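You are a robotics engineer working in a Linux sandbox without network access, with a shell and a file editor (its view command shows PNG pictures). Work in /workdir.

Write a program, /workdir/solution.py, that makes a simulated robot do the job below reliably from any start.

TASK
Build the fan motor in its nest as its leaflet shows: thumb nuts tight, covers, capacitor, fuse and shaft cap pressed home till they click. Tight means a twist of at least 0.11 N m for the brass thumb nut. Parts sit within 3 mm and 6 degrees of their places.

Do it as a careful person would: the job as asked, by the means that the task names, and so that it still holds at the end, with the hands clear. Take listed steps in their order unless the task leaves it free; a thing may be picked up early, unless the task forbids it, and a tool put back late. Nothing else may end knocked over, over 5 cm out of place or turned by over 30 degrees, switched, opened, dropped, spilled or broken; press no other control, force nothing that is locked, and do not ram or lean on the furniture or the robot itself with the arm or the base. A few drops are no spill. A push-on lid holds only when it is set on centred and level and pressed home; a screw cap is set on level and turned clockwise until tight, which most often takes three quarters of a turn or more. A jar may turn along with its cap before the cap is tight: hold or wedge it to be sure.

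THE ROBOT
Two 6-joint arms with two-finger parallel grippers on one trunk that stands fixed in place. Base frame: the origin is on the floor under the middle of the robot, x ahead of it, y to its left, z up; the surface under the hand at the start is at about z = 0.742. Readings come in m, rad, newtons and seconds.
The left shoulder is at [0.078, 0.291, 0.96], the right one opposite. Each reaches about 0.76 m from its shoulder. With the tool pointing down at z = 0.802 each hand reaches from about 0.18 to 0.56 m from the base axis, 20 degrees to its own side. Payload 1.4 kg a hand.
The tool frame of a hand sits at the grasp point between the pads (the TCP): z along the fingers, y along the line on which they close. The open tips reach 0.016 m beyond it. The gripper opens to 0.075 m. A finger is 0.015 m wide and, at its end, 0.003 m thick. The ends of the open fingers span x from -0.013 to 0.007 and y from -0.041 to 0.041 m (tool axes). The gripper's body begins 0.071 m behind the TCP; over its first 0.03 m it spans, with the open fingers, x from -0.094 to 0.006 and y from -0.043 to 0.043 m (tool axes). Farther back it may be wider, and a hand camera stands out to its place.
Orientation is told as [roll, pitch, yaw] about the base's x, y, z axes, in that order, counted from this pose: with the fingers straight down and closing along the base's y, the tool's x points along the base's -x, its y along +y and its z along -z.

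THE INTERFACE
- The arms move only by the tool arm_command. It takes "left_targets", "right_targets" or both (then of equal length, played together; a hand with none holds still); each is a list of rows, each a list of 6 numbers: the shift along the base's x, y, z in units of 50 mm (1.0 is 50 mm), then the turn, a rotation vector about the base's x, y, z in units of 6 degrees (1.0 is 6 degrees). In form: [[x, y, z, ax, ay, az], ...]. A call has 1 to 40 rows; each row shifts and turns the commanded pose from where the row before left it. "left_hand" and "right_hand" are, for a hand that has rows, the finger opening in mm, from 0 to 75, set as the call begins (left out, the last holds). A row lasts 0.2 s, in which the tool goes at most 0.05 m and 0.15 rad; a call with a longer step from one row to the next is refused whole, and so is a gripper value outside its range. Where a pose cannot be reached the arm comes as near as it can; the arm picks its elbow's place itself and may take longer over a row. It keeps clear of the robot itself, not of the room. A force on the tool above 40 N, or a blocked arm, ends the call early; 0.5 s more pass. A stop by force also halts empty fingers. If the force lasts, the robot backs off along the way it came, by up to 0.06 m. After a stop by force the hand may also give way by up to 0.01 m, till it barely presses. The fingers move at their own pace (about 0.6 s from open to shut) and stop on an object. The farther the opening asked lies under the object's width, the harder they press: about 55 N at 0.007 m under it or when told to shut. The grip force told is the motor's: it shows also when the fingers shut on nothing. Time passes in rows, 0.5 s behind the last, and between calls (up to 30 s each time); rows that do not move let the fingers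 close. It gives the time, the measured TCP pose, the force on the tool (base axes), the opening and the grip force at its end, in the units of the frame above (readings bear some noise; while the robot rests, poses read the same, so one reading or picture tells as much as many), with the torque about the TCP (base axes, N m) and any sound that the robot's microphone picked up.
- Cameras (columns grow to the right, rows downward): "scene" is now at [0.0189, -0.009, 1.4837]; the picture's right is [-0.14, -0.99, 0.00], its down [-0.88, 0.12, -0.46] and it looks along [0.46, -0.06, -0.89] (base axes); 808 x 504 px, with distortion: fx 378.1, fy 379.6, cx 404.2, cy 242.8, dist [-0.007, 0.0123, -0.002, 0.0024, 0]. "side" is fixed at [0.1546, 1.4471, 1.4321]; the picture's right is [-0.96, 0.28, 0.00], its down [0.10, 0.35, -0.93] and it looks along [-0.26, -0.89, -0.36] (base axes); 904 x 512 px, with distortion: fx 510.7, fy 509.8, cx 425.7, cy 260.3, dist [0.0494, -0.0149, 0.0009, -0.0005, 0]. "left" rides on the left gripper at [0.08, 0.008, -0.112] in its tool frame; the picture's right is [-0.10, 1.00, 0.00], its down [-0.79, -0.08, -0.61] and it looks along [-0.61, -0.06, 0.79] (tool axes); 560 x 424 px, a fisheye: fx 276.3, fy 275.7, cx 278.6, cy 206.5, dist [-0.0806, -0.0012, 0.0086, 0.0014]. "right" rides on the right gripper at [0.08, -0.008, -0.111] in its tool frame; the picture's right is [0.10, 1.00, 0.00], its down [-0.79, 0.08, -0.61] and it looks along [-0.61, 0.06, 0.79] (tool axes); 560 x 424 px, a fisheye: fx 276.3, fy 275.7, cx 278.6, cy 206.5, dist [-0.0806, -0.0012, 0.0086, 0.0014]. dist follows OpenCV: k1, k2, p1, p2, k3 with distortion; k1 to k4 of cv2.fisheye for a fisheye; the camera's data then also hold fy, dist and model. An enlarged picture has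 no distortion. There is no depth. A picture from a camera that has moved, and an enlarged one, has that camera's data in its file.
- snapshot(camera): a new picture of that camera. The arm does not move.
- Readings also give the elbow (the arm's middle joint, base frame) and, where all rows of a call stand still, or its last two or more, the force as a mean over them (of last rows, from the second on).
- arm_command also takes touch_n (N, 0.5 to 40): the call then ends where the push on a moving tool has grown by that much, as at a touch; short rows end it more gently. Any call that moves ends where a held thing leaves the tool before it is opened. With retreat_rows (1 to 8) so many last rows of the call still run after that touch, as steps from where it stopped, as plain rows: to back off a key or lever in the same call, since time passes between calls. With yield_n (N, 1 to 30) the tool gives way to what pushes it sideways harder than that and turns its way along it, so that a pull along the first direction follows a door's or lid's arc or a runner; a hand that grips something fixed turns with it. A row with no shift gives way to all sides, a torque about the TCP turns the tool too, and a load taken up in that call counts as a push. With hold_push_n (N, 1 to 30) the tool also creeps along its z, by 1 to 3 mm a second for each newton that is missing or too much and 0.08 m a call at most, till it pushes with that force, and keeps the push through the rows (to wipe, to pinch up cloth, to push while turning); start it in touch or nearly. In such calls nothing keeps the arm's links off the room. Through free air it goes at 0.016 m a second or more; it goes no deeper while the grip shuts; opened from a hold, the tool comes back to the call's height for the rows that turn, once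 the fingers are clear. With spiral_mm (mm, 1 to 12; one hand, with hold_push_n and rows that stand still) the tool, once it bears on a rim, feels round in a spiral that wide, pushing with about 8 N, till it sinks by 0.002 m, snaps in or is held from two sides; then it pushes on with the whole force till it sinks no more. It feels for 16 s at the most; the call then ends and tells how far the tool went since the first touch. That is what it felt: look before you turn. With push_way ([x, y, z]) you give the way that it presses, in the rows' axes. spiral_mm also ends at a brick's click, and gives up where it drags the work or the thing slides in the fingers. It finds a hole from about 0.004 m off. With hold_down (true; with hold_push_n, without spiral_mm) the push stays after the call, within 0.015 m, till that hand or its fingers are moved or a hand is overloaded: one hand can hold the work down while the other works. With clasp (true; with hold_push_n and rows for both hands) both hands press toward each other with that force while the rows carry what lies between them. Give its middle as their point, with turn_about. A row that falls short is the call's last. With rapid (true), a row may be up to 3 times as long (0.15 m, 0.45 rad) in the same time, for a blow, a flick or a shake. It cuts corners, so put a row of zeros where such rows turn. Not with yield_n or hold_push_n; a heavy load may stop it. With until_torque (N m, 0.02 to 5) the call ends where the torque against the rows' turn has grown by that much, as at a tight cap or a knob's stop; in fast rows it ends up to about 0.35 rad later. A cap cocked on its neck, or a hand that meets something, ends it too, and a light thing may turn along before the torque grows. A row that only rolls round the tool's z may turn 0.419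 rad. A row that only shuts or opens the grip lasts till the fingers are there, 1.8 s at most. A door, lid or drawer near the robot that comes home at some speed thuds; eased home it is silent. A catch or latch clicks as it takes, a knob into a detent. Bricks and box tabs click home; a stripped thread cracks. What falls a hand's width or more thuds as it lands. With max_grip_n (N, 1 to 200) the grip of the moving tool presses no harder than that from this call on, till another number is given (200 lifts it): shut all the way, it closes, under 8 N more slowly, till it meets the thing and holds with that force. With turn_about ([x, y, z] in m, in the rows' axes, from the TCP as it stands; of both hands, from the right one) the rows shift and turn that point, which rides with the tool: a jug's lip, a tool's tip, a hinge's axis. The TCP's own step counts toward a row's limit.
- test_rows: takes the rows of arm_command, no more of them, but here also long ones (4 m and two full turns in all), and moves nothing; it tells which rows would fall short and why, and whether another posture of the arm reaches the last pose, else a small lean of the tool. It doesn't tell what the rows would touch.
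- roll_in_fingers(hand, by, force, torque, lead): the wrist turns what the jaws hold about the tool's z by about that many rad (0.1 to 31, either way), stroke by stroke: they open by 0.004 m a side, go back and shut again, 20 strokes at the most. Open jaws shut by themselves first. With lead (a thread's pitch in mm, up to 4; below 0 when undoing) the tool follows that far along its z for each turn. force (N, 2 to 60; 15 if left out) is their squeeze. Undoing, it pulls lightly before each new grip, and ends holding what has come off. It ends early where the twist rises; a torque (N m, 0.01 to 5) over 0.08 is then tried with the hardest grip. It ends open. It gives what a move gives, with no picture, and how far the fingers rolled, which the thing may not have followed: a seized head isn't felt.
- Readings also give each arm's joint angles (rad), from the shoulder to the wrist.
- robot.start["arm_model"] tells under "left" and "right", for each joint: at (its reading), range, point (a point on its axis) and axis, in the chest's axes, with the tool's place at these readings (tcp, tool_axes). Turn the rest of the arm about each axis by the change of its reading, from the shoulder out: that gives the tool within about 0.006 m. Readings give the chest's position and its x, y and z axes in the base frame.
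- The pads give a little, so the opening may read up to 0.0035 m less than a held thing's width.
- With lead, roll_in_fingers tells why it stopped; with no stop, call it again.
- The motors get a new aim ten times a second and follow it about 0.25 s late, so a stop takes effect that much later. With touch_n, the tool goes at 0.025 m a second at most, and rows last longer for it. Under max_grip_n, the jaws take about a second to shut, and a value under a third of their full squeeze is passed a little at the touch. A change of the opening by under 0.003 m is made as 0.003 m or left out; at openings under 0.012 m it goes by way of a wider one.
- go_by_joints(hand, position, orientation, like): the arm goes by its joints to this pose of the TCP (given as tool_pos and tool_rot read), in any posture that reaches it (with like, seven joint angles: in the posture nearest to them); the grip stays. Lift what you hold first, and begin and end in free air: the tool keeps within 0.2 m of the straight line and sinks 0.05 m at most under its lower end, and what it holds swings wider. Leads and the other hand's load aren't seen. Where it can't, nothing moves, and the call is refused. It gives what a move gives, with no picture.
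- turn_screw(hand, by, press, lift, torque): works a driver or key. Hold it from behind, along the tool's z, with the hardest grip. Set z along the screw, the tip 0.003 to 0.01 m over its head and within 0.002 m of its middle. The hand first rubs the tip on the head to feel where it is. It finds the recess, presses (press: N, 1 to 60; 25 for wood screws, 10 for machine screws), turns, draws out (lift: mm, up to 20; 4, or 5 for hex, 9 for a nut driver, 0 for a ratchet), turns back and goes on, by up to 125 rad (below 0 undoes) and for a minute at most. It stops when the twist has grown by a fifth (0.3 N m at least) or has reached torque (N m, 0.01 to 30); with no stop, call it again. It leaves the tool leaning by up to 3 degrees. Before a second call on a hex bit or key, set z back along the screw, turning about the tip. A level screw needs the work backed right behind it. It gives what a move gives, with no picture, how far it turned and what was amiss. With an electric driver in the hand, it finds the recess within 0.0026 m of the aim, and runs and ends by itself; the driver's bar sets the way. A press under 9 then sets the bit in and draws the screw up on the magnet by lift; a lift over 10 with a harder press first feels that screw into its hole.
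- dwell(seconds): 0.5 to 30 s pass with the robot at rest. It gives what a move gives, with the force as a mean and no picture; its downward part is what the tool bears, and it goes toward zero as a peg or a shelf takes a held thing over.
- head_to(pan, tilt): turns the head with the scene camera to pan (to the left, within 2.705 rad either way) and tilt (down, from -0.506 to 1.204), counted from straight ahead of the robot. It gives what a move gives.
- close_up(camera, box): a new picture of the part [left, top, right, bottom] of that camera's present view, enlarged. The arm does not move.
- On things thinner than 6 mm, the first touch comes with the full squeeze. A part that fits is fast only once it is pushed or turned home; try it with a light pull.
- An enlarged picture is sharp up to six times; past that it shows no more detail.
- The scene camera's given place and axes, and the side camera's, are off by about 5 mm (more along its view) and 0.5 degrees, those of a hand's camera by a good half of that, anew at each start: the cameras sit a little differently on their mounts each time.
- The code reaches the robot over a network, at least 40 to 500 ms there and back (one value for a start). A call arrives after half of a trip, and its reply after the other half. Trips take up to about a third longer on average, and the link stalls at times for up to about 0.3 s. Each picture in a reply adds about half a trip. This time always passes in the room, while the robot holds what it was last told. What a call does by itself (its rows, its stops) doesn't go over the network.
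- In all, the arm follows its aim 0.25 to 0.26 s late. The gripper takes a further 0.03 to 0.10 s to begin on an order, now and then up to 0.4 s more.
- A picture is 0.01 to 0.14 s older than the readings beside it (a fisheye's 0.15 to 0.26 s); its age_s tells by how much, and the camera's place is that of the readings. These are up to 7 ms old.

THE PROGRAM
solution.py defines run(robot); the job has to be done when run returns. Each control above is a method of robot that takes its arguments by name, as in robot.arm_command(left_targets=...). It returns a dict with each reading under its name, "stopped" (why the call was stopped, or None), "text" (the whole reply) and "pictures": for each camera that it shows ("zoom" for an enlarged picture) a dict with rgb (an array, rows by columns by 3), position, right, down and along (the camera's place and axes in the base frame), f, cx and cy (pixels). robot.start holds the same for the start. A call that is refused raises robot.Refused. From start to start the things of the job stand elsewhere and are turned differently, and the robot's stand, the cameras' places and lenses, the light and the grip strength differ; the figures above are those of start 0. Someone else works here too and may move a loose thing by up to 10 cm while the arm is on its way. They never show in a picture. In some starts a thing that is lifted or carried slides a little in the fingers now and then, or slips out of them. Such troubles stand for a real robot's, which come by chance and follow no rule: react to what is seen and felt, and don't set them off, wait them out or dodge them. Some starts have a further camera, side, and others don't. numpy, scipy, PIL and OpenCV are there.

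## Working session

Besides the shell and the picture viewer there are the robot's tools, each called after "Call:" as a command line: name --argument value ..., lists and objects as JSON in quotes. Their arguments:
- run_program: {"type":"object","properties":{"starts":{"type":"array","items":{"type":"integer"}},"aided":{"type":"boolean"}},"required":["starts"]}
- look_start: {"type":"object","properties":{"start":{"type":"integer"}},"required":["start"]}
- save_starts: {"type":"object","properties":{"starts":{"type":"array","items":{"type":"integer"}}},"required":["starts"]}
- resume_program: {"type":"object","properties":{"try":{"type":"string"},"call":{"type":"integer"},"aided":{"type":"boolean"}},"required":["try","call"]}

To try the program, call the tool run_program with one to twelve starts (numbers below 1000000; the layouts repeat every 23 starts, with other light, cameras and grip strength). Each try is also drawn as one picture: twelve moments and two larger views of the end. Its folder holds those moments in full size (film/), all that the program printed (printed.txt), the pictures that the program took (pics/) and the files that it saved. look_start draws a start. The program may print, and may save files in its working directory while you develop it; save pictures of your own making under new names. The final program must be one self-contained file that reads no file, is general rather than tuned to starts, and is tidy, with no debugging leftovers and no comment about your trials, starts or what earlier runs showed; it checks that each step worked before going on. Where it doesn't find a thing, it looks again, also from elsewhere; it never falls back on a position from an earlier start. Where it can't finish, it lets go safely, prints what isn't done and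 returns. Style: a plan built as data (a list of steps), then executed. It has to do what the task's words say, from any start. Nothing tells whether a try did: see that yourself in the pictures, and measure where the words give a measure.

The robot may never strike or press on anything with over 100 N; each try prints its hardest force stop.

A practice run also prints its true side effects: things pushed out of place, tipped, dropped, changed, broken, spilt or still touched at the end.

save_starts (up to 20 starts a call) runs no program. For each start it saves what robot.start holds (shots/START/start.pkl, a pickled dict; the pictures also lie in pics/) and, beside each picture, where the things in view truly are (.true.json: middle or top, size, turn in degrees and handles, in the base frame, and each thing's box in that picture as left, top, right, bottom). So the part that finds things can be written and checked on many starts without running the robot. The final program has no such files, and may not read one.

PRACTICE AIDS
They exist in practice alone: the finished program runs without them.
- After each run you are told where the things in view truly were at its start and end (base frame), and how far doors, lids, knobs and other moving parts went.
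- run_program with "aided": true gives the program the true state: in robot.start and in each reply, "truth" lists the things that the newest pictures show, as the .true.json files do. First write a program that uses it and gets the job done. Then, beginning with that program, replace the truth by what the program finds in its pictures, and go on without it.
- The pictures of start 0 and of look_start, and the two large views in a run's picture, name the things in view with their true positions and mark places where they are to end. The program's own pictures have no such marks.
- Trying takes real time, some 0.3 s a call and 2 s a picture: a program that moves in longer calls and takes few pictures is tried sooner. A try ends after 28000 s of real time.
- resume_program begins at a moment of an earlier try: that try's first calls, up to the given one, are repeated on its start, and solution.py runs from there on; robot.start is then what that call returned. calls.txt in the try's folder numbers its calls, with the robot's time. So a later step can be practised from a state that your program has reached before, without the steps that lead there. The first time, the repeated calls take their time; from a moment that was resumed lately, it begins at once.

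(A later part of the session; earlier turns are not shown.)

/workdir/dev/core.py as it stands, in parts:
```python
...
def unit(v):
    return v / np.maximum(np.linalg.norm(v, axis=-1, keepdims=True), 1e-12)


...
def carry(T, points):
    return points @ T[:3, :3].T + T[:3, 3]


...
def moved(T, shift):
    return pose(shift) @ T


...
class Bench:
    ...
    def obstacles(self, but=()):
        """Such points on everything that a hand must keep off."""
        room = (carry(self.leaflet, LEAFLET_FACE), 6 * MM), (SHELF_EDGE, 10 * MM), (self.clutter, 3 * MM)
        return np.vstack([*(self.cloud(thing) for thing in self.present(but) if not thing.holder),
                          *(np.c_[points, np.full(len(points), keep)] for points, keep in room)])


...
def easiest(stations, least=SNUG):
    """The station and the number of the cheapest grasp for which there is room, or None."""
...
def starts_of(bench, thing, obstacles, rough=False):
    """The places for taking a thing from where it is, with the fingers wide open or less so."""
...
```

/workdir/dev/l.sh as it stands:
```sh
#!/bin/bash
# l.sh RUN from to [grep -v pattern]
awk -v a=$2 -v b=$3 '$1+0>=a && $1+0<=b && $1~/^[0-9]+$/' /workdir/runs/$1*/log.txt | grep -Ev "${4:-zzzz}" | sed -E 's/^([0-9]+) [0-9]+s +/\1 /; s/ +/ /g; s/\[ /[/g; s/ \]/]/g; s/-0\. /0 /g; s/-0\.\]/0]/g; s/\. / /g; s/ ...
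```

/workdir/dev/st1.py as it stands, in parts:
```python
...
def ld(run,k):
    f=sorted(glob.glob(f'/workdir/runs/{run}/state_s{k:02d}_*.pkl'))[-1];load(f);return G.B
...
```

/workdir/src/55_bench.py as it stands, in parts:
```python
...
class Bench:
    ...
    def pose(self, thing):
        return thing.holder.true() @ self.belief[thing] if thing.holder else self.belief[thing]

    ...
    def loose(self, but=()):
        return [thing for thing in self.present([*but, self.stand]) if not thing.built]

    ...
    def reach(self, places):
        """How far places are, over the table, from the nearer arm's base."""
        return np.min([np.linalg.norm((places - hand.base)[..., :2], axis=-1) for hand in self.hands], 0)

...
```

```bash
cd /workdir; ls -dt runs/* | head -5; bash dev/l.sh 059_start173 1231 1320 'zzz' | cut -c1-190
```

```text
runs/059_start173
runs/056_start203
runs/056_start200
runs/056_start202
runs/056_start205
1231 ==== STEP 26 set the nut in
1233 l travel.settle 28 tcp [516.9 207.9 838.5] F [-1.6 0.1 0.6] w31.3 g0 
1235 l travel.park 21 tcp [115.4 509.3 1010] F [0.7 0.6 -0.6] w31.3 g0 
1237 r travel.settle 37 tcp [445.8 -129.9 843.1] F [-0.5 -0.1 0.5] w27.6 g0 
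1240 r travel.settle 26 tcp [599.6 -165.8 835.7] F [-0.1 0.4 -0.3] w27.6 g0 
1241 PLAN nut None
1241 PLAN nut None
1241 PLAN nut None
1241 PLAN stand right pitch 52>52 final True cost 5.1 open 66 goal at [-41.7 -137.6 0] tilt [0 0] yaw 80.8
1243 r travel.settle 24 tcp [666 -129.2 850.9] F [0.9 1 0.8] w66.7 g0 
1244 see stand ok sup 0.80 n326 d [2.9 0.8 -0.4] [0.2 -0.4 0] at [151.6 79.5 -0.1] tilt [-0.1 -0.3] yaw 80.8
1245 r approach.settle 16 tcp [669.3 -129.2 856.5] F [0.8 -0.8 0.6] w66.7 g0 
1246 see stand ok sup 0.79 n325 d [0.5 -0.4 -0.3] [0 -0.1 0] at [151.7 79.6 -0.1] tilt [-0.1 -0.4] yaw 80.8
1247 r approach.settle 16 tcp [667.3 -131 849.5] F [1.2 -0.6 0] w66.7 g0 
1248 see stand ok sup 0.81 n326 d [-0.4 2.3 0.1] [0 0 0.2] at [151.3 79.9 -0.1] tilt [-0.1 -0.4] yaw 80.8
1249 r approach.settle 16 tcp [668.7 -129.7 852.7] F [-0.6 0.3 -0.2] w66.7 g0 
1250 r descend.glide 17 tcp [700.6 -117.2 806.5] F [-2.2 -0.9 1] w66.7 g0 
1251 see stand ok sup 0.71 n507 d [0.6 1.8 1.4] [-0.1 0.2 0.1] at [151.4 80.9 -0.1] tilt [-0.1 -0.4] yaw 80.8
1252 r descend.glide 4 tcp [703.2 -117.1 802.6] F [0 -0.1 0.4] w66.7 g0 
1253 r home_in.nudge 2 tcp [703.1 -116.6 798.4] F [-1.4 -0.1 -0.2] w66.7 g0 
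1254 r descend.glide 5 tcp [701.1 -118.7 786.3] F [-2.3 -0.4 1.2] w66.7 g0 
1255 r home_in.nudge 2 tcp [706.8 -115.7 789] F [-1.7 -0.7 0.4] w66.7 g0 
1256 r home_in.nudge 2 tcp [702.9 -115.4 784.8] F [-2.1 0.1 0.2] w66.7 g0 
1257 r take.grip 2 tcp [702.7 -115.2 785] F [-0.4 -0.7 1.1] w50.8 g59 
1258 r take.settle 20 at [147.8 80.7 32.5] tilt [0 -0.3] yaw 80.9 F [0.8 0 -0.3] w50.8 g58 
1259 see stand ok sup 0.66 n440 d [-0.5 -0.3 2.3] [0.4 0.1 0] at [147.5 80.3 34.8] tilt [0.3 -0.5] yaw 80.9
1261 STOPPED stopped in row 16 (right hand): the held thing left the tool; the commanded pose is now the measured one
1261 TEXT heard: thud
1262 r travel.settle 34 at [-34.3 -118.3 107.3] tilt [-0.6 -1.4] yaw 80.7 F [0.2 0.3 0.3] w0.0 g36 
1262 PRINT Trouble: stopped in row 16 (right hand): the held thing left the tool; the commanded pose is now the measured one
1263 r clear_hands.park 22 tcp [96.6 -516.9 992.7] F [0 -0.1 -1.7] w0.0 g36 
1267 SURVEY lost ['stand']
1267 PLAN nut None
1267 PLAN nut None
1267 PLAN nut None
1267 PLAN nut None
1267 PLAN nut None
1267 PLAN nut None
1267 PLAN nut right pitch 45>45 final True cost 16.3 open 26 goal at [7.9 -172.8 -1] tilt [0.1 0.2] yaw 65.2
1270 r travel.settle 45 tcp [738.5 -166.8 822.2] F [-1.5 -1.1 -0.7] w26.0 g0 
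1271 see nut ok sup 0.85 n129 d [2.9 1.8 1.8] [-0.1 -0.2 0.1] at [233.3 108.6 -1] tilt [0.1 0.3] yaw 45.2
1272 r approach.settle 16 tcp [738.7 -165.7 822.8] F [0.2 0.4 -0.8] w26.0 g0 
1273 see nut ok sup 0.84 n134 d [0.4 0.7 0.2] [0 -0.1 0.1] at [233.3 108.8 -1] tilt [0 0.3] yaw 45.2
1274 r descend.glide 15 tcp [755.8 -142.9 787.1] F [-4.9 0 1.4] w26.0 g0 
1275 see nut ok sup 0.78 n191 d [-0.2 -0.6 3.1] [0 -0.1 0] at [233 108.2 -1] tilt [0.1 0.3] yaw 45.2
1276 r descend.glide 5 tcp [758.3 -147.4 780] F [-3.2 -0.7 1.2] w26.0 g0 
1277 r home_in.nudge 2 tcp [761.1 -145.9 782.2] F [-1.1 -0.5 -0.1] w26.0 g0 
1278 r home_in.nudge 2 tcp [754.1 -147.3 769.5] F [-1.5 -0.6 1.3] w26.0 g0 
1279 r home_in.nudge 2 tcp [759 -147 778.9] F [-1.9 -0.8 -0.1] w26.0 g0 
1280 see nut ok sup 0.78 n201 d [-0.4 0.1 4.4] [0 -0.3 0.1] at [232.7 107.7 -1] tilt [0.1 0.4] yaw 45.2
1281 r descend.glide 5 tcp [767.5 -152 771.7] F [-2 -0.8 1.4] w26.0 g0 
1282 r home_in.nudge 2 tcp [770.2 -153.5 769.9] F [-0.8 -0.8 -0.2] w26.0 g0 
1283 r home_in.nudge 2 tcp [770 -153.4 769.8] F [0.2 0.3 -1.3] w26.0 g0 
1284 r home_in.nudge 2 tcp [769.5 -153.5 769] F [-1.7 -1.3 1.1] w26.0 g0 
1285 r take.grip 7 tcp [768.4 -152.9 764.9] F [0.7 -0.2 0.8] w10.9 g22 
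1286 r take.let_go 2 tcp [769.3 -152.3 765.7] F [-0.4 0.3 0.6] w10.9 g20 
1287 r let_go.grip 2 tcp [769.9 -153 767.5] F [2.1 0.4 0.7] w18.6 g0 
1288 r withdraw.glide 10 tcp [747.2 -140.4 792.5] F [2.9 0.8 -1.2] w18.9 g0 
1288 PRINT Trouble: the fingers did not close on the nut
1289 r clear_hands.park 32 tcp [96.9 -519.8 994.3] F [-0.2 -0.6 0.1] w18.9 g0 
1293 SURVEY lost ['stand']
1293 PLAN nut None
1293 PLAN nut None
1293 PLAN nut None
1293 PLAN nut None
1293 PLAN nut None
1293 PLAN nut None
1293 PLAN nut right pitch 47>47 final True cost 16.7 open 26 goal at [7.9 -172.8 -1] tilt [-0.2 0.3] yaw 95.2
1296 r travel.settle 45 tcp [734.6 -149.4 861.8] F [0.2 -0.1 0] w25.7 g0 
1297 see nut ok sup 0.86 n94 d [5.7 -2.2 2.7] [0.3 -0.7 0] at [236.6 108.9 -1] tilt [0 -0.1] yaw 45.3
1298 r approach.settle 16 tcp [738.6 -153.3 865.1] F [-0.1 -0.7 0.1] w25.7 g0 
1299 see nut ok sup 0.85 n94 d [0.1 1.2 -0.5] [0 -0.1 0.1] at [236.4 109.4 -1] tilt [-0.1 -0.2] yaw 45.3
1300 r approach.settle 16 tcp [739.2 -151.1 863.5] F [0.2 -1.1 -0.3] w25.7 g0 
1301 see nut ok sup 0.85 n94 d [0 1 0.2] [0 -0.1 0.1] at [236.1 109.6 -1] tilt [-0.1 -0.2] yaw 45.3
1302 r descend.glide 25 tcp [757.9 -168.9 785.7] F [-2.9 -0.9 1.2] w25.7 g0 
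1303 see nut ok sup 0.78 n186 d [0.6 2.6 2.1] [0 0 0.2] at [235.5 110.5 -1] tilt [-0.1 -0.1] yaw 45.4
1304 r descend.glide 5 tcp [764.6 -164.3 780.9] F [-2.8 -1.5 0.4] w25.7 g0 
1305 r home_in.nudge 2 tcp [762.8 -160.6 775.8] F [-4 0 0.4] w25.7 g0 
1306 r home_in.nudge 2 tcp [762.1 -164.6 774.7] F [-0.4 -0.5 0.1] w25.7 g0 
1307 see nut ok sup 0.78 n198 d [-0.6 -0.7 4.6] [0 -0.4 -0.2] at [234.9 109.6 -1] tilt [-0.1 -0.1] yaw 45.3
1308 r descend.glide 5 tcp [770.9 -155.2 770.1] F [-1.6 0.2 0.2] w25.7 g0 
1309 r home_in.nudge 2 tcp [774 -154.4 770.4] F [-2.9 -1 1.4] w25.7 g0 
1310 r home_in.nudge 2 tcp [773.4 -154.6 769.8] F [1.7 0.2 1.5] w25.7 g0 
1311 r home_in.nudge 2 tcp [772 -156.7 770.2] F [6.1 0.4 -0.6] w25.7 g0 
1312 r take.grip 7 tcp [769.2 -157.1 765.5] F [-0.8 -0.1 1] w10.2 g24 
1313 r take.let_go 2 tcp [769.6 -156.7 767.7] F [0.4 0.3 -0.5] w10.2 g24 
1314 r let_go.grip 2 tcp [770.1 -156.9 768.1] F [2.3 0.4 0.6] w18.3 g0 
1315 r withdraw.glide 10 tcp [750.9 -174.6 791.2] F [2.6 1 -0.3] w18.3 g0 
1315 PRINT Trouble: the fingers did not close on the nut
1316 r clear_hands.park 34 tcp [96 -517.2 994.9] F [-0.5 -1.7 1.1] w18.3 g0 
1320 SURVEY lost ['stand']
```

```bash
cd /workdir; sed -n 95,325p src/60_planner.py
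```

```text
    def shun(self, tools):
        """Adds to the cost of the grasps that are much like some tool poses."""
        for tool in tools:
            self.cost += 3 * (np.linalg.norm((self.tools - tool) * [1, 1, 1, 15], axis=(1, 2)) < 0.25)
        self.tally()
        return self

    def choice(self, family):
        return np.argmin(np.where(self.grasps.family[self.index] == family, self.cost, np.inf))

    def opening(self, k):
        return min(0.075, self.grasps.width[self.index[k]] + self.spare)

    def check(self, k, least=SNUG):
        """Adds the cost of a tight spot to a grasp; tells whether that had been done before."""
        if self.checked[k]:
            return True
        own = carry(self.pose, self.kind.skin[:0 if self.grasps.taken else None])
        obstacles = np.r_[self.obstacles, np.c_[own, np.zeros(len(own))]]
        gap = 0.01
        for rise in (0, self.rise):
            if gap > least:
                gap = min(gap, clearance(gripper(self.opening(k)), moved(self.tools[k], way_out(self.tools[k]) * rise), obstacles, 0.006))
        self.cost[k] += np.inf if gap <= least else (3 * max(0, 1 - gap / 0.004) ** 2
                                                     + 3 * (1 - clearance(HAND_BODY, self.tools[k], obstacles, 0.015) / 0.015) ** 2
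                                                     + 6 * (clearance([VIEW_CONE], self.tools[k], obstacles[obstacles[:, 3] > 0], 0) < 0))
        self.checked[k] = True
        self.tally()
        return False


@dataclass
class Carry:
    """One hand takes a thing by a grasp and sets it down, in the end with the tool at `tool`."""
    hand: Hand
    grasp: np.ndarray
    width: float
    opening: float
    goal: np.ndarray
    tool: np.ndarray
    final: bool
    cost: float
    rough: bool = False


def cheapest_carry(starts, goals, stops=(), most=1):
    """The first carry of the cheapest way from a start to a goal, in up to `most` carries by way of stops.

    Starts, goals and stops are lists of places, each a list of one Station for each hand.
    """
    places = [*starts, *stops, *goals]
    is_stop = np.array([0] * len(starts) + [1] * len(stops) + [0] * len(goals), bool)
    table = np.array([np.concatenate([station.best for station in place]) for place in places])
    families = len(places[0][0].best)
    while True:
        reached = np.r_[np.zeros(len(starts)), np.full(len(places) - len(starts), np.inf)]
        trail, ends = [], []
        for _ in range(most):
            taken = reached[:, None] + table
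            source = taken.argmin(0)
            set_down = taken.min(0) + table + 2.5
            trail.append((source, set_down.argmin(1)))
            ends.append(set_down.min(1)[-len(goals):])
            reached = np.where(is_stop, set_down.min(1), np.inf)
        count, goal = np.unravel_index(np.argmin(ends), np.shape(ends))
        cost = ends[count][goal]
        if not np.isfinite(cost):
            return None
        place, settled = len(places) - len(goals) + goal, True
        for source, column in trail[count::-1]:
            hand, family = divmod(column[place], families)
            pair = []
            for index in (place, source[column[place]]):
                station = places[index][hand]
                pair.append((station, station.choice(family)))
                settled &= station.check(pair[-1][1])
                table[index, hand * families:(hand + 1) * families] = station.best
            place = index
        if settled:
            (to, j), (start, i) = pair
            return Carry(start.hand, start.grasps.tools[start.index[i]], start.grasps.width[start.index[i]],
                         start.opening(i), to.pose, to.tools[j], count == 0, cost)


def easiest(stations, least=SNUG):
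    """The station and the number of the cheapest grasp for which there is room, or None."""
    while stations:
        best = min(stations, key=lambda station: station.best.min())
        if not np.isfinite(best.best.min()):
            break
        k = best.cost.argmin()
        if best.check(k, least):
            return best, k
    return None


def stations_at(bench, thing, obstacles, T, rise, spare, cost=0.0, rough=False):
    grasps = rough_grasps(thing.kind, thing.kind.attitude(T)) if rough else grasps_of(thing.kind)
    return [Station(hand, thing.kind, T, grasps, rise, spare, obstacles, cost) for hand in bench.hands]


def starts_of(bench, thing, obstacles, rough=False):
    """The places for taking a thing from where it is, with the fingers wide open or less so."""
    kind, T = thing.kind, bench.pose(thing)
    if kind.reversible and T[2, 2] < 0:
        T = bench.belief.values[thing] = T @ pose(UP * kind.height, spin(0, np.pi))
    if abs(T[2, 2]) < 0.7:
        roll = np.arctan2(-T[2, 1], -T[2, 0])
        period = 2 * np.pi / (kind.turns or 360)
        T = bench.belief.values[thing] = T @ pose(turn=spin(2, roll - wrap(roll, period)))
    return [[station.shun(thing.missed) for station in stations_at(bench, thing, obstacles, T, 0.035, spare, cost, rough)]
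            for spare, cost in ((14 * MM, 0), (8 * MM, 1))]


def ends_of(bench, thing, obstacles, goals):
    """The places for letting a thing go at its goals. Of one that was lying, the camera should see more than an end."""
    blind = 5 * thing.kind.lies * (np.abs(grasps_of(thing.kind).tools[:, 2, :3] @ SIGHT) > np.cos(20 * DEG))
    return [stations_at(bench, thing, obstacles, goal, rise, 7 * MM, cost + blind) for goal, rise, cost in goals]


def stops_of(bench, thing, obstacles, avoid=()):
    """Yields sets of places for setting a thing down on the mat: a few with ample room first, then more and tighter ones."""
    for count, keep in ROOMS:
        kept = obstacles + keep
        if rests := resting_places(bench, thing, bench.pose(thing)[2, 2] < 0.7, avoid, count):
            yield [stations_at(bench, thing, kept, T, 0.035, 14 * MM) for T in rests]


def first(plans):
    return next(filter(None, plans), None)


def free_spots(bench, thing, count, avoid):
    """Roomy places on the mat, well apart and off some points, to set a thing down."""
    others = np.r_[bench.obstacles([thing])[::3, :3], np.reshape(avoid, (-1, 3)), np.reshape(bench.shunned, (-1, 3))]
    spots, room = bench.free[:, :3], bench.free[:, 3]
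    room = np.minimum(room, cKDTree(others[:, :2]).query(spots[:, :2])[0])
    merit = np.minimum(room, 0.07) - 0.15 * np.abs(bench.reach(spots) - 0.38)
    away = np.linalg.norm(spots - bench.pose(bench.nest)[:3, 3], axis=1)
    merit[(room < thing.kind.radius * 0.8 + 0.015) | (away > 0.36)] = -np.inf
    chosen = []
    while len(chosen) < count and np.isfinite(merit.max()):
        chosen.append(spots[merit.argmax()])
        merit[np.linalg.norm(spots - chosen[-1], axis=1) < (0.07 if count <= 8 else 0.04)] = -np.inf
    return chosen


def resting_places(bench, thing, lying, avoid=(), count=8):
    """Poses on the mat in which a thing can be set down; lying ones too if asked."""
    kind, places = thing.kind, []
    for spot in free_spots(bench, thing, count, avoid):
        if kind is not KINDS["rotor"]:
            yaws = np.arange(0, 2 * np.pi / kind.turns, 15 * DEG) if kind.turns > 1 else [heading(bench.pose(thing)[:3, 0])]
            places += [kind.resting(spot, yaw, STANDING) for yaw in yaws]
        if lying:
            places += [kind.resting(spot, yaw, LYING) for yaw in np.arange(0, 2 * np.pi, 20 * DEG)]
    return places


def plan_carry(bench, thing, goals):
    """How to begin bringing a thing to one of its goals: poses, each with the way down to it and a cost."""
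    obstacles = bench.obstacles([thing])
    starts = starts_of(bench, thing, obstacles)
    ends = ends_of(bench, thing, obstacles, goals)
    if not (easiest(sum(starts, [])) and easiest(sum(ends, []))):
        return None
    direct = cheapest_carry(starts, ends)
    if direct and direct.cost < 6:
        return direct
    return first(cheapest_carry(starts, ends, stops, 4) for stops in stops_of(bench, thing, obstacles)) or direct


def plan_aside(bench, thing, avoid=()):
    """How to bring a thing to a roomy place on the mat."""
    obstacles = bench.obstacles([thing])
    starts = starts_of(bench, thing, obstacles)
    return easiest(sum(starts, [])) and first(cheapest_carry(starts, stops) for stops in stops_of(bench, thing, obstacles, avoid))


def plan_rough(bench, thing, avoid, most):
    """How to bring a small thing to a roomy place on the mat by a grasp from any side."""
    obstacles, T = bench.obstacles([thing]), bench.pose(thing)
    found = thing.kind.radius < 0.03 and easiest(sum(starts_of(bench, thing, obstacles, True), []))
    if found and found[0].cost[found[1]] < most:
        start, i = found
        grasp, width = start.grasps.tools[start.index[i]], start.grasps.width[start.index[i]]
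        middle, only = carry(T, thing.kind.middle), Grasps(grasp[None], np.zeros(1, int), np.full(1, width), np.zeros(1), True)
        for count, keep in ROOMS:
            kept = obstacles + keep
            rests = [motion(np.r_[(spot - middle)[:2], 0, UP * yaw], middle) @ start.pose
                     for spot in free_spots(bench, thing, 2 * count, avoid) for yaw in np.radians(np.arange(-120, 121, 10))]
            if found := easiest([Station(start.hand, thing.kind, rest, only, 0.035, 8 * MM, kept, 30 * bench.reach(rest[:3, 3]))
                                 for rest in rests]):
                return Carry(start.hand, grasp, width, start.opening(i), found[0].pose, found[0].tools[0], True, start.cost[i], True)
    return None


def hindrances(bench, thing, places, movable):
    """Those of some things that keep the hand from a thing's places, and points where the hand wants to be."""
    hemmed, alone = (easiest(sum(places(bench.obstacles(but)), [])) for but in ([thing], [thing, *movable]))
    if not alone or hemmed and hemmed[0].cost[hemmed[1]] < alone[0].cost[alone[1]] + 3:
        return [], ()
    station, k = alone
    solids, tool = gripper(station.opening(k)), station.tools[k]
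    return ([one for one in movable if any(clearance(solids, moved(tool, UP * rise), bench.cloud(one), 0.01) <= SNUG for rise in (0, station.rise))],
            np.vstack([carry(tool, solid.corners) for solid in solids]))


def grounded(thing, tool, held):
    """A tool pose, raised or lowered till the thing that it holds is on the table, or else the hand nearly."""
    hand = np.vstack([solid.corners for solid in gripper(thing.holder.width)])
    return moved(tool, UP * (TABLE_Z - min(carry(tool @ held, thing.kind.corners)[:, 2].min(), carry(tool, hand)[:, 2].min() - MM / 2)))


def plan_held(bench, thing, goals=()):
    """Where a thing can go as it now sits in the fingers: to one of its goals, or else onto the mat."""
    hand, kind, obstacles = thing.holder, thing.kind, bench.obstacles()
    count = kind.turns or 24
    tools = np.array([pose(turn=spin(2, 2 * np.pi * k / count)) for k in range(count)]) @ inverse(bench.belief[thing])
    grasps = Grasps(tools, np.zeros(count, int), np.full(count, hand.width + MM), np.zeros(count), True, True)
    mat = ((rest, 0.035, 3.0 * (rest[2, 2] < 0.7)) for rest in resting_places(bench, thing, True))
    anyhow = ((grounded(thing, pose(spot, spin(2, heading(spot - hand.base)) @ spin(1, -pitch) @ DOWN), bench.belief[thing])
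               @ bench.belief[thing], 0.035, 0) for spot in free_spots(bench, thing, 12, ()) for pitch in (0, 0.35, 0.7))
    for places, final in ((goals, True), (mat, False), (anyhow, False)):
        kept = obstacles + AMPLE * (not final)
        if found := easiest([Station(hand, kind, T, grasps, rise, 6 * MM, kept, cost) for T, rise, cost in places], -1.5 * MM):
            station, k = found
            return Carry(hand, tools[0], grasps.width[0], station.opening(k), station.tools[k] @ bench.belief[thing],
                         station.tools[k], final, station.cost[k])
    raise Trouble(f"there is no place to put the {thing.name}")
```

```bash
cd /workdir; grep -n "PLAN\|PRINT\|STOPPED\|TEXT" runs/053_start173/log.txt | cut -c1-170 | head -40; cat src/65_travel.py; grep -n "^ *126[0-3]" runs/059_start173/calls.txt | cut -c1-300
```

```text
6:1241 2806s PLAN nut None
7:1241 2806s PLAN nut None
8:1241 2806s PLAN nut None
9:1241 2806s PLAN stand right pitch 52>52 final True cost 5.1 open 66 goal at [ -41.7 -137.6    0. ] tilt [-0. -0.] yaw 80.8
27:1260 2852s PLAN nut None
28:1260 2852s PLAN nut None
29:1260 2852s PLAN nut None
30:1260 2852s PLAN nut None
31:1260 2852s PLAN nut right pitch 45>45 final True cost 16.2 open 26 goal at [-154.9 -138.    -0.8] tilt [-0.1  0.2] yaw 105.2
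51:1280 2891s PRINT Trouble: the fingers did not close on the nut
54:1285 2898s PLAN nut None
55:1285 2898s PLAN nut None
56:1285 2898s PLAN nut None
57:1285 2898s PLAN nut None
58:1285 2898s PLAN nut right pitch 45>45 final True cost 16.4 open 26 goal at [-112.3 -166.1   -0.8] tilt [-0.4  0.1] yaw 125.3
76:1304 2942s PRINT Trouble: the fingers did not close on the nut


# ---------------------------------------------------------------- getting about

def load_of(bench, hand):
    """What a hand holds, as solids in the tool's frame."""
    return [Hull(carry(bench.belief[thing], thing.kind.corners) / MM) for thing in bench.things if thing.holder is hand]


def route(bench, hand, goal, opening):
    """Joint places from here to the goal's that keep the hand and its load off everything."""
    solids, obstacles = gripper(max(opening or 0, hand.width)) + load_of(bench, hand), bench.obstacles()
    ends = [hand.true(), hand.true(goal)]
    room = 0.025 if hand.calibrated else 0.05
    gaps = [clearance(solids, T, obstacles, room) for T in ends]

    def by_way_of(height, back):
        vias = [moved(T, UP * max(height - T[2, 3], 0) + back * unit((hand.base - T[:3, 3]) * [1, 1, 0])) for T in ends]
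        knots = [hand.q, *np.clip(hand.joints(np.array(vias)), hand.LOW + 0.05, hand.HIGH - 0.05), goal]
        return np.vstack([np.linspace(a, b, int(np.abs(b - a).max() / 0.01) + 2)[1:] for a, b in zip(knots, knots[1:])])

    def paced(path):
        """The path in steps that are short near its ends, and how far each lies from the ends."""
        tools = hand.true(np.r_[[hand.q], path])
        turns = np.linalg.norm(vector_of(tools[1:, :3, :3] @ tools[:-1, :3, :3].transpose(0, 2, 1)), axis=1)
        way = np.cumsum(np.maximum(np.linalg.norm(np.diff(tools[:, :3, 3], axis=0), axis=1), 0.3 * turns))
        pace = np.clip(0.008 + 0.4 * np.minimum(way, way[-1] - way), 0, 0.037)
        rows = np.cumsum(np.diff(way, prepend=0) / pace)
        picks = np.searchsorted(rows, np.linspace(0, rows[-1], int(rows[-1]) + 2)[1:]).clip(0, len(path) - 1)
        return path[picks], np.c_[way, way[-1] - way][picks]

    lowest = min(T[2, 3] for T in ends)
    paths = [paced(by_way_of(lowest + rise, back)) for rise in np.arange(0, 0.25, 0.03) for back in (0, 0.04, 0.1)]
    best = np.inf, None
    for path, away in sorted(paths, key=lambda one: len(one[0])):
        harm = 0
        for T, need in zip(hand.true(path), np.minimum((gaps + 0.25 * away).min(1) - 2 * MM, room)):
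            harm += max(0, need - clearance(solids, T, obstacles, room)) ** 2
            if harm > best[0]:
                break
        if harm < best[0]:
            best = harm, path
        if harm == 0:
            break
    return best[1]


def free_to_open(bench, hand, tool, opening):
    """Whether the fingers, at a pose, would touch nothing on their way to an opening."""
    swept = [finger for width in np.linspace(hand.width, opening, 5) for finger in gripper(width)[:2]]
    return abs(opening - hand.width) < 2 * MM or clearance(swept, tool, bench.obstacles(), 0.01) > 6 * MM


def travel(bench, hand, tool, opening=None):
    """Takes the hand through free air to a pose, with the other hand out of the way."""
    if not hand.reaches(tool, -0.03):
        raise Trouble("a place is out of reach")
    for other in bench.hands:
        if other is not hand:
            park(bench, other)
    hand.anchor()
    if opening is not None and not free_to_open(bench, hand, hand.true(), opening):
        path = route(bench, hand, hand.joints(tool), None)
        hand.move(path[:next((k + 2 for k, T in enumerate(hand.true(path)) if free_to_open(bench, hand, T, opening)), None)])
    hand.settle(route(bench, hand, hand.joints(tool), opening), opening)


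def park(bench, hand):
    if np.abs(hand.q - hand.rest).max() > 0.1:
        hand.move(route(bench, hand, hand.rest, None))


def vantage(bench, hand, point, distance, swivel, pitch):
    """A free tool pose from which the hand's camera looks at a point, as near as can be to the one described."""
    radial, mount = heading(point - hand.base), hand.belief[hand.mount]
    tries = np.array(list(itertools.product(np.arange(0, 0.2, 0.03), np.arange(-1.2, 1.3, 0.2), np.arange(-0.7, 1.5, 0.1))))
    tries = tries[np.argsort(np.abs(tries - [0, swivel, pitch]) @ [8, 1, 1])]
    turns = spin(2, radial + tries[:, 1]) @ spin(1, -tries[:, 2]) @ DOWN
    tools = np.tile(np.eye(4), (len(tries), 1, 1))
    tools[:, :3, :3] = turns
    tools[:, :3, 3] = point - turns @ mount[:3, 3] - turns @ mount[:3, 2] * (distance + tries[:, :1])
    obstacles, room = bench.obstacles(), 0.025 if hand.calibrated else 0.055
    for tool in tools[hand.reaches(tools, 0.1)]:
        if clearance(gripper(0.05), tool, obstacles, room) >= room:
            return tool
    raise Trouble("the hand finds no place to look from")


def calibrate(bench, hand):
    """Learns the arm's errors from a few views of the nest."""
    hand.settle([hand.rest], 75 * MM)
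    bench.aim_camera(hand)
    for view in ((0.32, 0, 0), (0.27, -0.9, 0.4), (0.27, 0.9, 0.2)):
        travel(bench, hand, vantage(bench, hand, bench.pose(bench.nest)[:3, 3], *view), 50 * MM)
        bench.orient(hand)
        hand.calibrated = True
1260:1260 2846.2 s go_by_joints
1261:1261 2850.2 s arm_command
1262:1262 2851.2 s go_by_joints
1263:1263 2856.3 s arm_command
```

```bash
cd /workdir; cat src/90_plan.py; grep -h "PLAN.*cost \(1[0-9]\|[7-9]\)\." runs/047_*/log.txt runs/056_*/log.txt -H | grep "final True" | cut -c1-150 | head -40
```

```text
# ---------------------------------------------------------------- the plan

@dataclass
class Look:
    """Map the table from the head, with the hands out of sight."""

    def __str__(self):
        return "find the nest and the parts"

    def do(self, bench):
        for hand in bench.hands:
            hand.move([hand.rest])
        bench.survey()


@dataclass
class Calibrate:
    """Learn an arm's errors from a few views of the nest."""
    side: str

    def __str__(self):
        return f"find the {self.side} hand's true place"

    def do(self, bench):
        calibrate(bench, next(hand for hand in bench.hands if hand.side == self.side))


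@dataclass
class Place:
    """Fetch a part and set it into its seat."""
    part: str
    seat: tuple             # where its foot ends, in the nest's frame (mm)
    gates: tuple            # heights of its foot at which it has to find a way in (mm)
    guide: str = "nest"     # what it meets at the first gate
    over: float = 0.0       # the height of what it must be lifted over, if that is above the first gate (mm)
    drops: tuple = (0,)     # how far over its seat it may be let go, where the fingers cannot follow (mm)
    tilts: tuple = (0,)     # how far it may lean about the nest's y when let go, to keep the fingers off the posts (deg)
    lead: float = 4.0       # how far it slips into a gate without being pushed (mm)
    tight: bool = False     # whether it has to be pushed in
    left: tuple = (2.5, 5)  # how far over its seat (mm) and how much cocked (deg) it may be left
    gently: bool = False    # whether its guide is loose, and must not be rubbed on

    def __str__(self):
        return f"set the {self.part} in"

    @property
    def top(self):
        return max(self.over, self.gates[0])

    def goals(self, bench):
        seat, half = bench.pose(bench.nest) @ pose(np.array(self.seat) * MM), KINDS[self.part].bulk.half[0]
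        return [(seat @ pose(UP * (drop * MM + half * abs(tilt) * DEG), spin(1, tilt * DEG)),
                 (self.top - self.seat[2] - drop + 14) * MM, drop / 3 + abs(tilt) / 2) for drop in self.drops for tilt in self.tilts]

    def do(self, bench):
        thing, plan = fetch(bench, self.part, self.goals(bench))
        plan.hand.sounds = ""
        fitting = thing.fitting = Fitting(bench, thing, self, plan)
        fitting.run()
        if self.tight and not (fitting.drops or fitting.leans):
            fitting.press(fitting.tool(fitting.seat[:3, 3]), fitting.point, 24)
        fitting.release()
        fitting.inspect()
        if not thing.clicked and not fitting.sits(*self.left):
            raise Trouble(f"the {self.part} does not sit right")
        if not self.tight and fitting.sits(2.5, 5):
            fitting.accept()
        thing.built = True
        bench.placed.append(thing)


@dataclass
class Gather:
    """Bring the parts nearer that the motor would shut off once it is built up."""

    def __str__(self):
        return "gather the parts behind the nest"

    @staticmethod
    def shut_off(bench, thing):
        places = [step for step in PLAN if isinstance(step, Place)]
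        turn = max(k for k, step in enumerate(places) if step.part == thing.name)
        motor = np.vstack([carry(bench.pose(bench.nest), KINDS[step.part].skin + np.array(step.seat) * MM) for step in places[:turn + 1]])
        obstacles = np.r_[bench.obstacles(bench.loose()), np.c_[motor, np.full(len(motor), 6 * MM)]]
        return not easiest(sum(starts_of(bench, thing, obstacles), []))

    def do(self, bench):
        for _ in range(8):
            if not any(self.shut_off(bench, thing) and make_room(bench, thing) for thing in bench.loose()):
                break


@dataclass
class PutBack:
    """Return the wooden stand, unturned, if it had to make way."""

    def __str__(self):
        return "put the stand back"

    def do(self, bench):
        home = bench.stand.home
        if home is not None and np.linalg.norm((T := bench.pose(seek(bench, "stand")))[:3, 3] - home) > 15 * MM:
            set_aside(bench, *fetch(bench, "stand", [(pose(home, T[:3, :3]), 0.035, 0)]))


@dataclass
class Press:
    """Press a part home, if it is not yet: till it clicks or, if it has no catch, till it is seen to be down."""
    part: str
    clicks: bool = True
    force: float = 28.0     # N, at first; later tries are harder and off the middle, in case the part is cocked

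    def __str__(self):
        return f"press the {self.part} home"

    def do(self, bench):
        if not bench.placed[-1].built:
            bench.placed[-1].fitting.step.do(bench)
        thing = bench.placed[-1]
        for more, ahead, aside in ((0, 0, 0), (2, 3.5, 0), (4, 1.5, 2), (4, 1.5, -2), (6, -2, 0), (8, 4.5, 0)):
            if thing.clicked or not self.clicks and thing.fitting.sits(1.5, 4):
                break
            thing.fitting.thumb(self.force + more, ahead, aside)
            thing.fitting.inspect()
        if not thing.clicked and not thing.fitting.sits(2.5, 5):
            thing.built = False
            raise Trouble(f"the {self.part} does not go home")
        if self.clicks:
            print(f"The {self.part}", "has clicked home." if thing.clicked else "is seen to be down, but no click was heard.")
        thing.fitting.accept()


@dataclass
class Screw:
    """Screw the nut that was set on last down tight."""
    seat: tuple

    def __str__(self):
        return "screw the thumb nut tight"

    def do(self, bench):
        twist = screw_down(bench, bench.last_built("nut"), carry(bench.pose(bench.nest), np.array(self.seat) * MM))
        print(f"A thumb nut is tight at {twist:.2f} N m.")


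TRIES = 7
SHAFT_TOP = 149.3
PLAN = [
    Look(), Calibrate("left"), Calibrate("right"),
    Place("fuse", (-66, 0, 13), (17,), tilts=(0, -4, -8), lead=2.6, tight=True, left=(12, 10)), Press("fuse"),
    Place("capacitor", (66, 0, 13), (17,), tilts=(0, 4, 8), lead=2.4, tight=True, left=(12, 10)), Press("capacitor"),
    Place("bush", (0, 0, 13), (23.1,), lead=1.2, tight=True, left=(12, 5)), Press("bush", clicks=False),
    Place("felt ring", (0, 0, 13), (33,), drops=(10, 14), tight=True, left=(12, 22)),
    Press("felt ring", clicks=False, force=4),
    Place("black cover", (0, 0, 13), (29,), "felt ring", drops=(0, 3, 6, 10), tight=True, left=(12, 5)), Press("black cover"),
    Place("spacer", (0, 0, 35.5), (38,), "black cover", lead=2.5, left=(4.5, 16)), Press("spacer", clicks=False, force=2),
    Gather(),
    Place("stator", (0, 0, 38), (88,)),
    Place("rotor", (0, 0, 14.3), (47.5,), "spacer", over=80, gently=True),
    Place("spacer", (0, 0, 70), (SHAFT_TOP,), "rotor", drops=(0, 4, 8)),
    Place("shield", (0, 0, 68), (133.5, 100), "rotor"),
    *(step for x, y in POSTS for step in (Place("nut", (x, y, 92.3), (100,)), Screw((x, y, 86.8)))),
    Place("bush", (0, 0, 86.8), (SHAFT_TOP,), "rotor", tight=True, left=(12, 5)), Press("bush", clicks=False),
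    Place("felt ring", (0, 0, 86.8), (106.8,), "rotor", over=SHAFT_TOP, drops=(10, 14), tight=True, left=(12, 22)),
    Press("felt ring", clicks=False, force=4),
    Place("blue cover", (0, 0, 86.8), (128.8, 102.8), "rotor", over=SHAFT_TOP, drops=(0, 3, 6, 10), tight=True, left=(12, 5)),
    Press("blue cover"),
    Place("shaft cap", (0, 0, 129.5), (SHAFT_TOP,), "rotor", tight=True, left=(12, 5)), Press("shaft cap"),
    PutBack(),
]


def perform(bench, step):
    """Does a step, with a fresh look at the table after each mishap; tells whether it worked."""
    for _ in range(TRIES):
        with tolerated():
            if not any(hand.burden for hand in bench.hands):
                step.do(bench)
                return True
        with tolerated():
            clear_hands(bench)
            bench.survey()
    return False


def run(robot):
    bench = Bench(robot, [step.part for step in PLAN if isinstance(step, Place)])
    for k, step in enumerate(PLAN):
        if not perform(bench, step):
            print("Not done:", "; ".join(map(str, PLAN[k:])))
            break
    with tolerated():
        clear_hands(bench)
runs/047_start161/log.txt:237 763s PLAN capacitor right pitch -30>60 final True cost 8.1 open 52 goal at [66.  0. 13.] tilt [-0.  0.] yaw -0.0
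runs/047_start161/log.txt:312 921s PLAN felt ring left pitch -16>-16 final True cost 10.3 open 50 goal at [ 0.  0. 23.] tilt [-0. -0.] yaw 0.0
runs/047_start161/log.txt:343 990s PLAN black cover left pitch -20>-20 final True cost 10.3 open 56 goal at [ 0.  0. 19.] tilt [-0. -0.] yaw 0.0
runs/047_start163/log.txt:159 430s PLAN capacitor right pitch 20>20 final True cost 9.4 open 32 goal at [66.   0.  14.3] tilt [8. 0.] yaw -0.0
runs/047_start163/log.txt:239 583s PLAN felt ring left pitch 56>56 final True cost 12.7 open 50 goal at [ 0.  0. 23.] tilt [ 0. -0.] yaw -0.0
runs/047_start163/log.txt:269 654s PLAN black cover right pitch -20>-20 final True cost 11.1 open 56 goal at [-0.  0. 19.] tilt [0. 0.] yaw 0.0
runs/047_start163/log.txt:343 820s PLAN shaft cap right pitch 53>53 final True cost 14.1 open 33 goal at [-214.6 -151.8    7.2] tilt [ 46.8 -33. ] yaw
runs/047_start166/log.txt:224 557s PLAN felt ring right pitch -16>-16 final True cost 10.0 open 50 goal at [ 0.  0. 23.] tilt [ 0. -0.] yaw 0.0
runs/047_start166/log.txt:251 622s PLAN black cover right pitch -20>-20 final True cost 10.1 open 56 goal at [ 0.  0. 19.] tilt [0. 0.] yaw 0.0
runs/047_start166/log.txt:381 919s PLAN spacer right pitch -28>-28 final True cost 7.6 open 30 goal at [-0.  0. 74.] tilt [0. 0.] yaw 0.0
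runs/047_start166/log.txt:935 2602s PLAN felt ring right pitch -16>-16 final True cost 7.4 open 50 goal at [-0.   0.  96.8] tilt [-0.  0.] yaw 0.0
runs/047_start166/log.txt:1005 2772s PLAN shaft cap right pitch -10>80 final True cost 7.7 open 29 goal at [ -0.   -0.  129.5] tilt [-0. -0.] yaw 0.0
runs/047_start168/log.txt:117 278s PLAN capacitor right pitch 40>40 final True cost 10.5 open 32 goal at [66.   0.  14.3] tilt [8. 0.] yaw 0.0
runs/047_start168/log.txt:216 443s PLAN felt ring left pitch -16>-16 final True cost 11.1 open 50 goal at [ 0. -0. 23.] tilt [-0.  0.] yaw -0.0
runs/047_start168/log.txt:229 469s PLAN felt ring left pitch -16>-17 final True cost 7.0 open 38 goal at [-0. -0. 23.] tilt [-0. -0.] yaw 90.0
runs/047_start168/log.txt:247 500s PLAN black cover left pitch -20>-20 final True cost 11.0 open 56 goal at [-0.  0. 19.] tilt [ 0. -0.] yaw 0.0
runs/047_start168/log.txt:264 537s PLAN black cover left pitch -21>-21 final True cost 7.7 open 48 goal at [-0. -0. 19.] tilt [-0.  0.] yaw -105.0
runs/047_start168/log.txt:327 652s PLAN nut left pitch 19>19 final True cost 8.0 open 34 goal at [-199.7  -11.2   -0. ] tilt [ 0. -0.] yaw -55.6
runs/047_start171/log.txt:66 189s PLAN fuse right pitch -38>52 final True cost 7.5 open 36 goal at [-66.  -0.  13.] tilt [-0.  0.] yaw 0.0
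runs/047_start171/log.txt:89 244s PLAN fuse right pitch -38>52 final True cost 7.5 open 36 goal at [-66.  -0.  13.] tilt [-0.  0.] yaw 0.0
runs/047_start171/log.txt:185 452s PLAN capacitor right pitch 28>28 final True cost 9.9 open 32 goal at [66.   0.  14.3] tilt [8. 0.] yaw -0.0
runs/047_start171/log.txt:269 601s PLAN felt ring right pitch 52>52 final True cost 12.7 open 50 goal at [ 0.  0. 27.] tilt [0. 0.] yaw -0.0
runs/047_start171/log.txt:297 656s PLAN black cover left pitch 56>56 final True cost 11.5 open 56 goal at [-0. -0. 13.] tilt [-0. -0.] yaw 0.0
runs/047_start171/log.txt:315 702s PLAN black cover left pitch 55>56 final True cost 7.0 open 48 goal at [ 0.  0. 13.] tilt [0. 0.] yaw 0.0
runs/047_start173/log.txt:139 347s PLAN capacitor right pitch 28>28 final True cost 10.3 open 32 goal at [66.   0.  14.3] tilt [8. 0.] yaw 0.0
runs/047_start173/log.txt:253 571s PLAN felt ring right pitch -16>-16 final True cost 10.8 open 50 goal at [-0.  0. 23.] tilt [-0. -0.] yaw -0.0
runs/047_start173/log.txt:280 628s PLAN black cover right pitch -20>-20 final True cost 10.9 open 56 goal at [ 0.  0. 19.] tilt [-0.  0.] yaw 0.0
runs/047_start173/log.txt:290 653s PLAN black cover right pitch -20>-19 final True cost 7.1 open 48 goal at [-0. -0. 19.] tilt [-0. -0.] yaw 15.0
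runs/047_start173/log.txt:386 839s PLAN rotor right pitch 64>64 final True cost 7.0 open 22 goal at [-0.  -0.  14.3] tilt [0. 0.] yaw 0.0
runs/047_start173/log.txt:1378 3215s PLAN nut right pitch 45>45 final True cost 15.3 open 26 goal at [  36.1 -144.4   -0. ] tilt [0. 0.] yaw 55.2
runs/047_start173/log.txt:1402 3263s PLAN nut right pitch 47>47 final True cost 16.2 open 26 goal at [  36.1 -144.4   -0. ] tilt [-0.1  0.2] yaw 75.2
runs/047_start174/log.txt:147 397s PLAN capacitor right pitch 36>36 final True cost 10.8 open 32 goal at [66.  -0.  14.3] tilt [8. 0.] yaw -0.0
runs/047_start174/log.txt:232 579s PLAN felt ring left pitch 56>56 final True cost 12.6 open 50 goal at [ 0.  0. 23.] tilt [-0.  0.] yaw 0.0
runs/047_start174/log.txt:265 651s PLAN black cover right pitch 56>56 final True cost 11.5 open 56 goal at [-0.  0. 13.] tilt [0. 0.] yaw 0.0
runs/047_start175/log.txt:126 319s PLAN capacitor right pitch -38>52 final True cost 8.0 open 52 goal at [66. -0. 13.] tilt [-0. -0.] yaw -0.0
runs/047_start175/log.txt:202 458s PLAN felt ring right pitch 56>56 final True cost 12.5 open 50 goal at [-0.  0. 23.] tilt [-0.  0.] yaw 0.0
runs/047_start175/log.txt:233 526s PLAN black cover right pitch 56>56 final True cost 11.4 open 56 goal at [ 0. -0. 13.] tilt [-0.  0.] yaw -0.0
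runs/047_start175/log.txt:334 748s PLAN shaft cap right pitch 54>54 final True cost 8.1 open 34 goal at [-206.7 -152.     7.2] tilt [ 27.9 -50. ] yaw 
runs/047_start175/log.txt:1336 3124s PLAN shaft cap left pitch -34>56 final True cost 7.5 open 29 goal at [ -0.   -0.  129.5] tilt [-0.  0.] yaw -0.0
runs/047_start180/log.txt:173 405s PLAN capacitor right pitch 48>48 final True cost 10.8 open 32 goal at [66.  -0.  14.3] tilt [ 8. -0.] yaw 0.0
```

```bash
cd /workdir/dev; cat st1.py; grep -n "def reach" -A6 ../src/55_bench.py; cat > k5.py <<'E'
from st1 import *
import glob,os
seen={}
for d in sorted(glob.glob('/workdir/runs/0[345]*_start*'),reverse=True):
    n=int(d.split('start')[1])%23
    if n in seen or not glob.glob(d+'/state_s03_*.pkl'):continue
    try:B=ld(os.path.basename(d),3)
    except Exception as e:continue
    seen[n]=sorted([(round(float(B.reach(carry(B.pose(t),t.kind.middle))),3),t.name) for t in B.loose()],reverse=True)[:3]
for n in sorted(seen):print(n,seen[n])
E
python k5.py
```

```text
# geometry of the nut strokes at a state: python st1.py RUN STEP
import sys,glob,os,types
os.chdir('/tmp');sys.path.insert(0,'/workdir/dev')
from harness import *
import harness
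G.R=None
def ld(run,k):
    f=sorted(glob.glob(f'/workdir/runs/{run}/state_s{k:02d}_*.pkl'))[-1];load(f);return G.B
if __name__=='__main__':
  for run,k in(('038_start123',24),('038_start132',22),('038_start127',22),('038_start127',20)):
    B=ld(run,k);nut=B.last_built('nut');N=B.pose(B.nest);seat=carry(N,np.array(PLAN[k].seat)*MM)
    h,start,sweep=widest_stroke(B,nut,seat)
    print(run,'nest',N[:3,3]*1e3,'yaw %.0f'%(heading(N[:3,0])/DEG),'seat',seat*1e3,h.side,'sweep %.0f'%(sweep/DEG),'start',start[:3,3]*1e3)
    ob={t.name+str(i):B.cloud(t) for i,t in enumerate(B.placed) if t is not nut}
    for a in np.linspace(0,sweep,6):
        T=motion(np.r_[0,0,0,-UP*a],seat)@start;out=[]
        for w in(.017,.026):
            g={n:clearance(gripper(w),T,c[(np.linalg.norm((c[:,:3]-seat)[:,:2],axis=1)>4*MM)],.02) for n,c in ob.items()};g=sorted(g.items(),key=lambda x:x[1])[:2];out.append(' '.join('%s %.1f'%(n,v*1e3) for n,v in g))
        print('  %3.0f'%(a/DEG),T[:3,3]*1e3,np.round(h.joints(T),2).tolist(),' | '.join(out))
57:    def reach(self, places):
58-        """How far places are, over the table, from the nearer arm's base."""
59-        return np.min([np.linalg.norm((places - hand.base)[..., :2], axis=-1) for hand in self.hands], 0)
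60-
61-    def last_built(self, name):
62-        return [thing for thing in self.placed if thing.built and thing.name == name][-1]
63-
0 [(0.539, 'nut'), (0.529, 'shaft cap'), (0.478, 'bush')]
1 [(0.643, 'shaft cap'), (0.603, 'nut'), (0.597, 'bush')]
2 [(0.719, 'shaft cap'), (0.653, 'rotor'), (0.629, 'nut')]
3 [(0.664, 'rotor'), (0.596, 'spacer'), (0.59, 'nut')]
4 [(0.605, 'fuse'), (0.591, 'bush'), (0.586, 'black cover')]
5 [(0.53, 'fuse'), (0.468, 'shaft cap'), (0.449, 'stator')]
6 [(0.626, 'rotor'), (0.59, 'fuse'), (0.582, 'shaft cap')]
7 [(0.658, 'spacer'), (0.631, 'rotor'), (0.627, 'shield')]
8 [(0.657, 'spacer'), (0.621, 'shaft cap'), (0.605, 'capacitor')]
9 [(0.714, 'rotor'), (0.679, 'nut'), (0.574, 'nut')]
10 [(0.63, 'rotor'), (0.593, 'nut'), (0.593, 'nut')]
11 [(0.635, 'blue cover'), (0.586, 'bush'), (0.503, 'nut')]
12 [(0.714, 'rotor'), (0.645, 'nut'), (0.588, 'bush')]
13 [(0.694, 'nut'), (0.596, 'shield'), (0.582, 'nut')]
14 [(0.733, 'rotor'), (0.7, 'shaft cap'), (0.643, 'blue cover')]
15 [(0.591, 'bush'), (0.588, 'felt ring'), (0.541, 'capacitor')]
16 [(0.734, 'shaft cap'), (0.658, 'black cover'), (0.571, 'nut')]
17 [(0.719, 'nut'), (0.647, 'shaft cap'), (0.607, 'spacer')]
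18 [(0.579, 'nut'), (0.571, 'blue cover'), (0.551, 'fuse')]
19 [(0.776, 'rotor'), (0.679, 'fuse'), (0.654, 'shield')]
20 [(0.704, 'nut'), (0.587, 'rotor'), (0.584, 'nut')]
21 [(0.655, 'capacitor'), (0.643, 'shaft cap'), (0.611, 'spacer')]
22 [(0.696, 'nut'), (0.692, 'rotor'), (0.67, 'blue cover')]
```

```bash
cd /workdir/dev; cat > k6.py <<'E'
from st1 import *
for run,k in(('053_start173',27),('038_start127',27)):
    B=ld(run,k);t=[t for t in B.things if t.name=='nut' and not t.built][0];T0=B.pose(t);m=carry(T0,t.kind.middle)
    print(B.reach(m))
    out=unit(min(((m-h.base)*[1,1,0] for h in B.hands),key=np.linalg.norm))
    for d in(0,-5,-10,-15,-20,-25,-30):
        B.put(t,moved(T0,out*d*MM),B.ON_TABLE);t.missed=()
        e=easiest(sum(starts_of(B,t,B.obstacles([t,B.stand]),True),[]));print(d,e and e[0].cost[e[1]])
E
python k6.py
```

```text
0.7426608342921248
0 16.297180784480897
-5 15.743029771384952
-10 14.738929919721086
-15 13.994694930891315
-20 13.443516206963055
-25 12.503590509288014
-30 10.95909156080345Traceback (most recent call last):
  File "/workdir/dev/k6.py", line 3, in <module>
    B=ld(run,k);t=[t for t in B.things if t.name=='nut' and not t.built][0];T0=B.pose(t);m=carry(T0,t.kind.middle)
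  File "/workdir/dev/st1.py", line 8, in ld
    f=sorted(glob.glob(f'/workdir/runs/{run}/state_s{k:02d}_*.pkl'))[-1];load(f);return G.B
      ~~~~~~~~~~~~~~~~~~~~~~~~~~~~~~~~~~~~~~~~~~~~~~~~~~~~~~~~~~~~~~^^^^
IndexError: list index out of range
```

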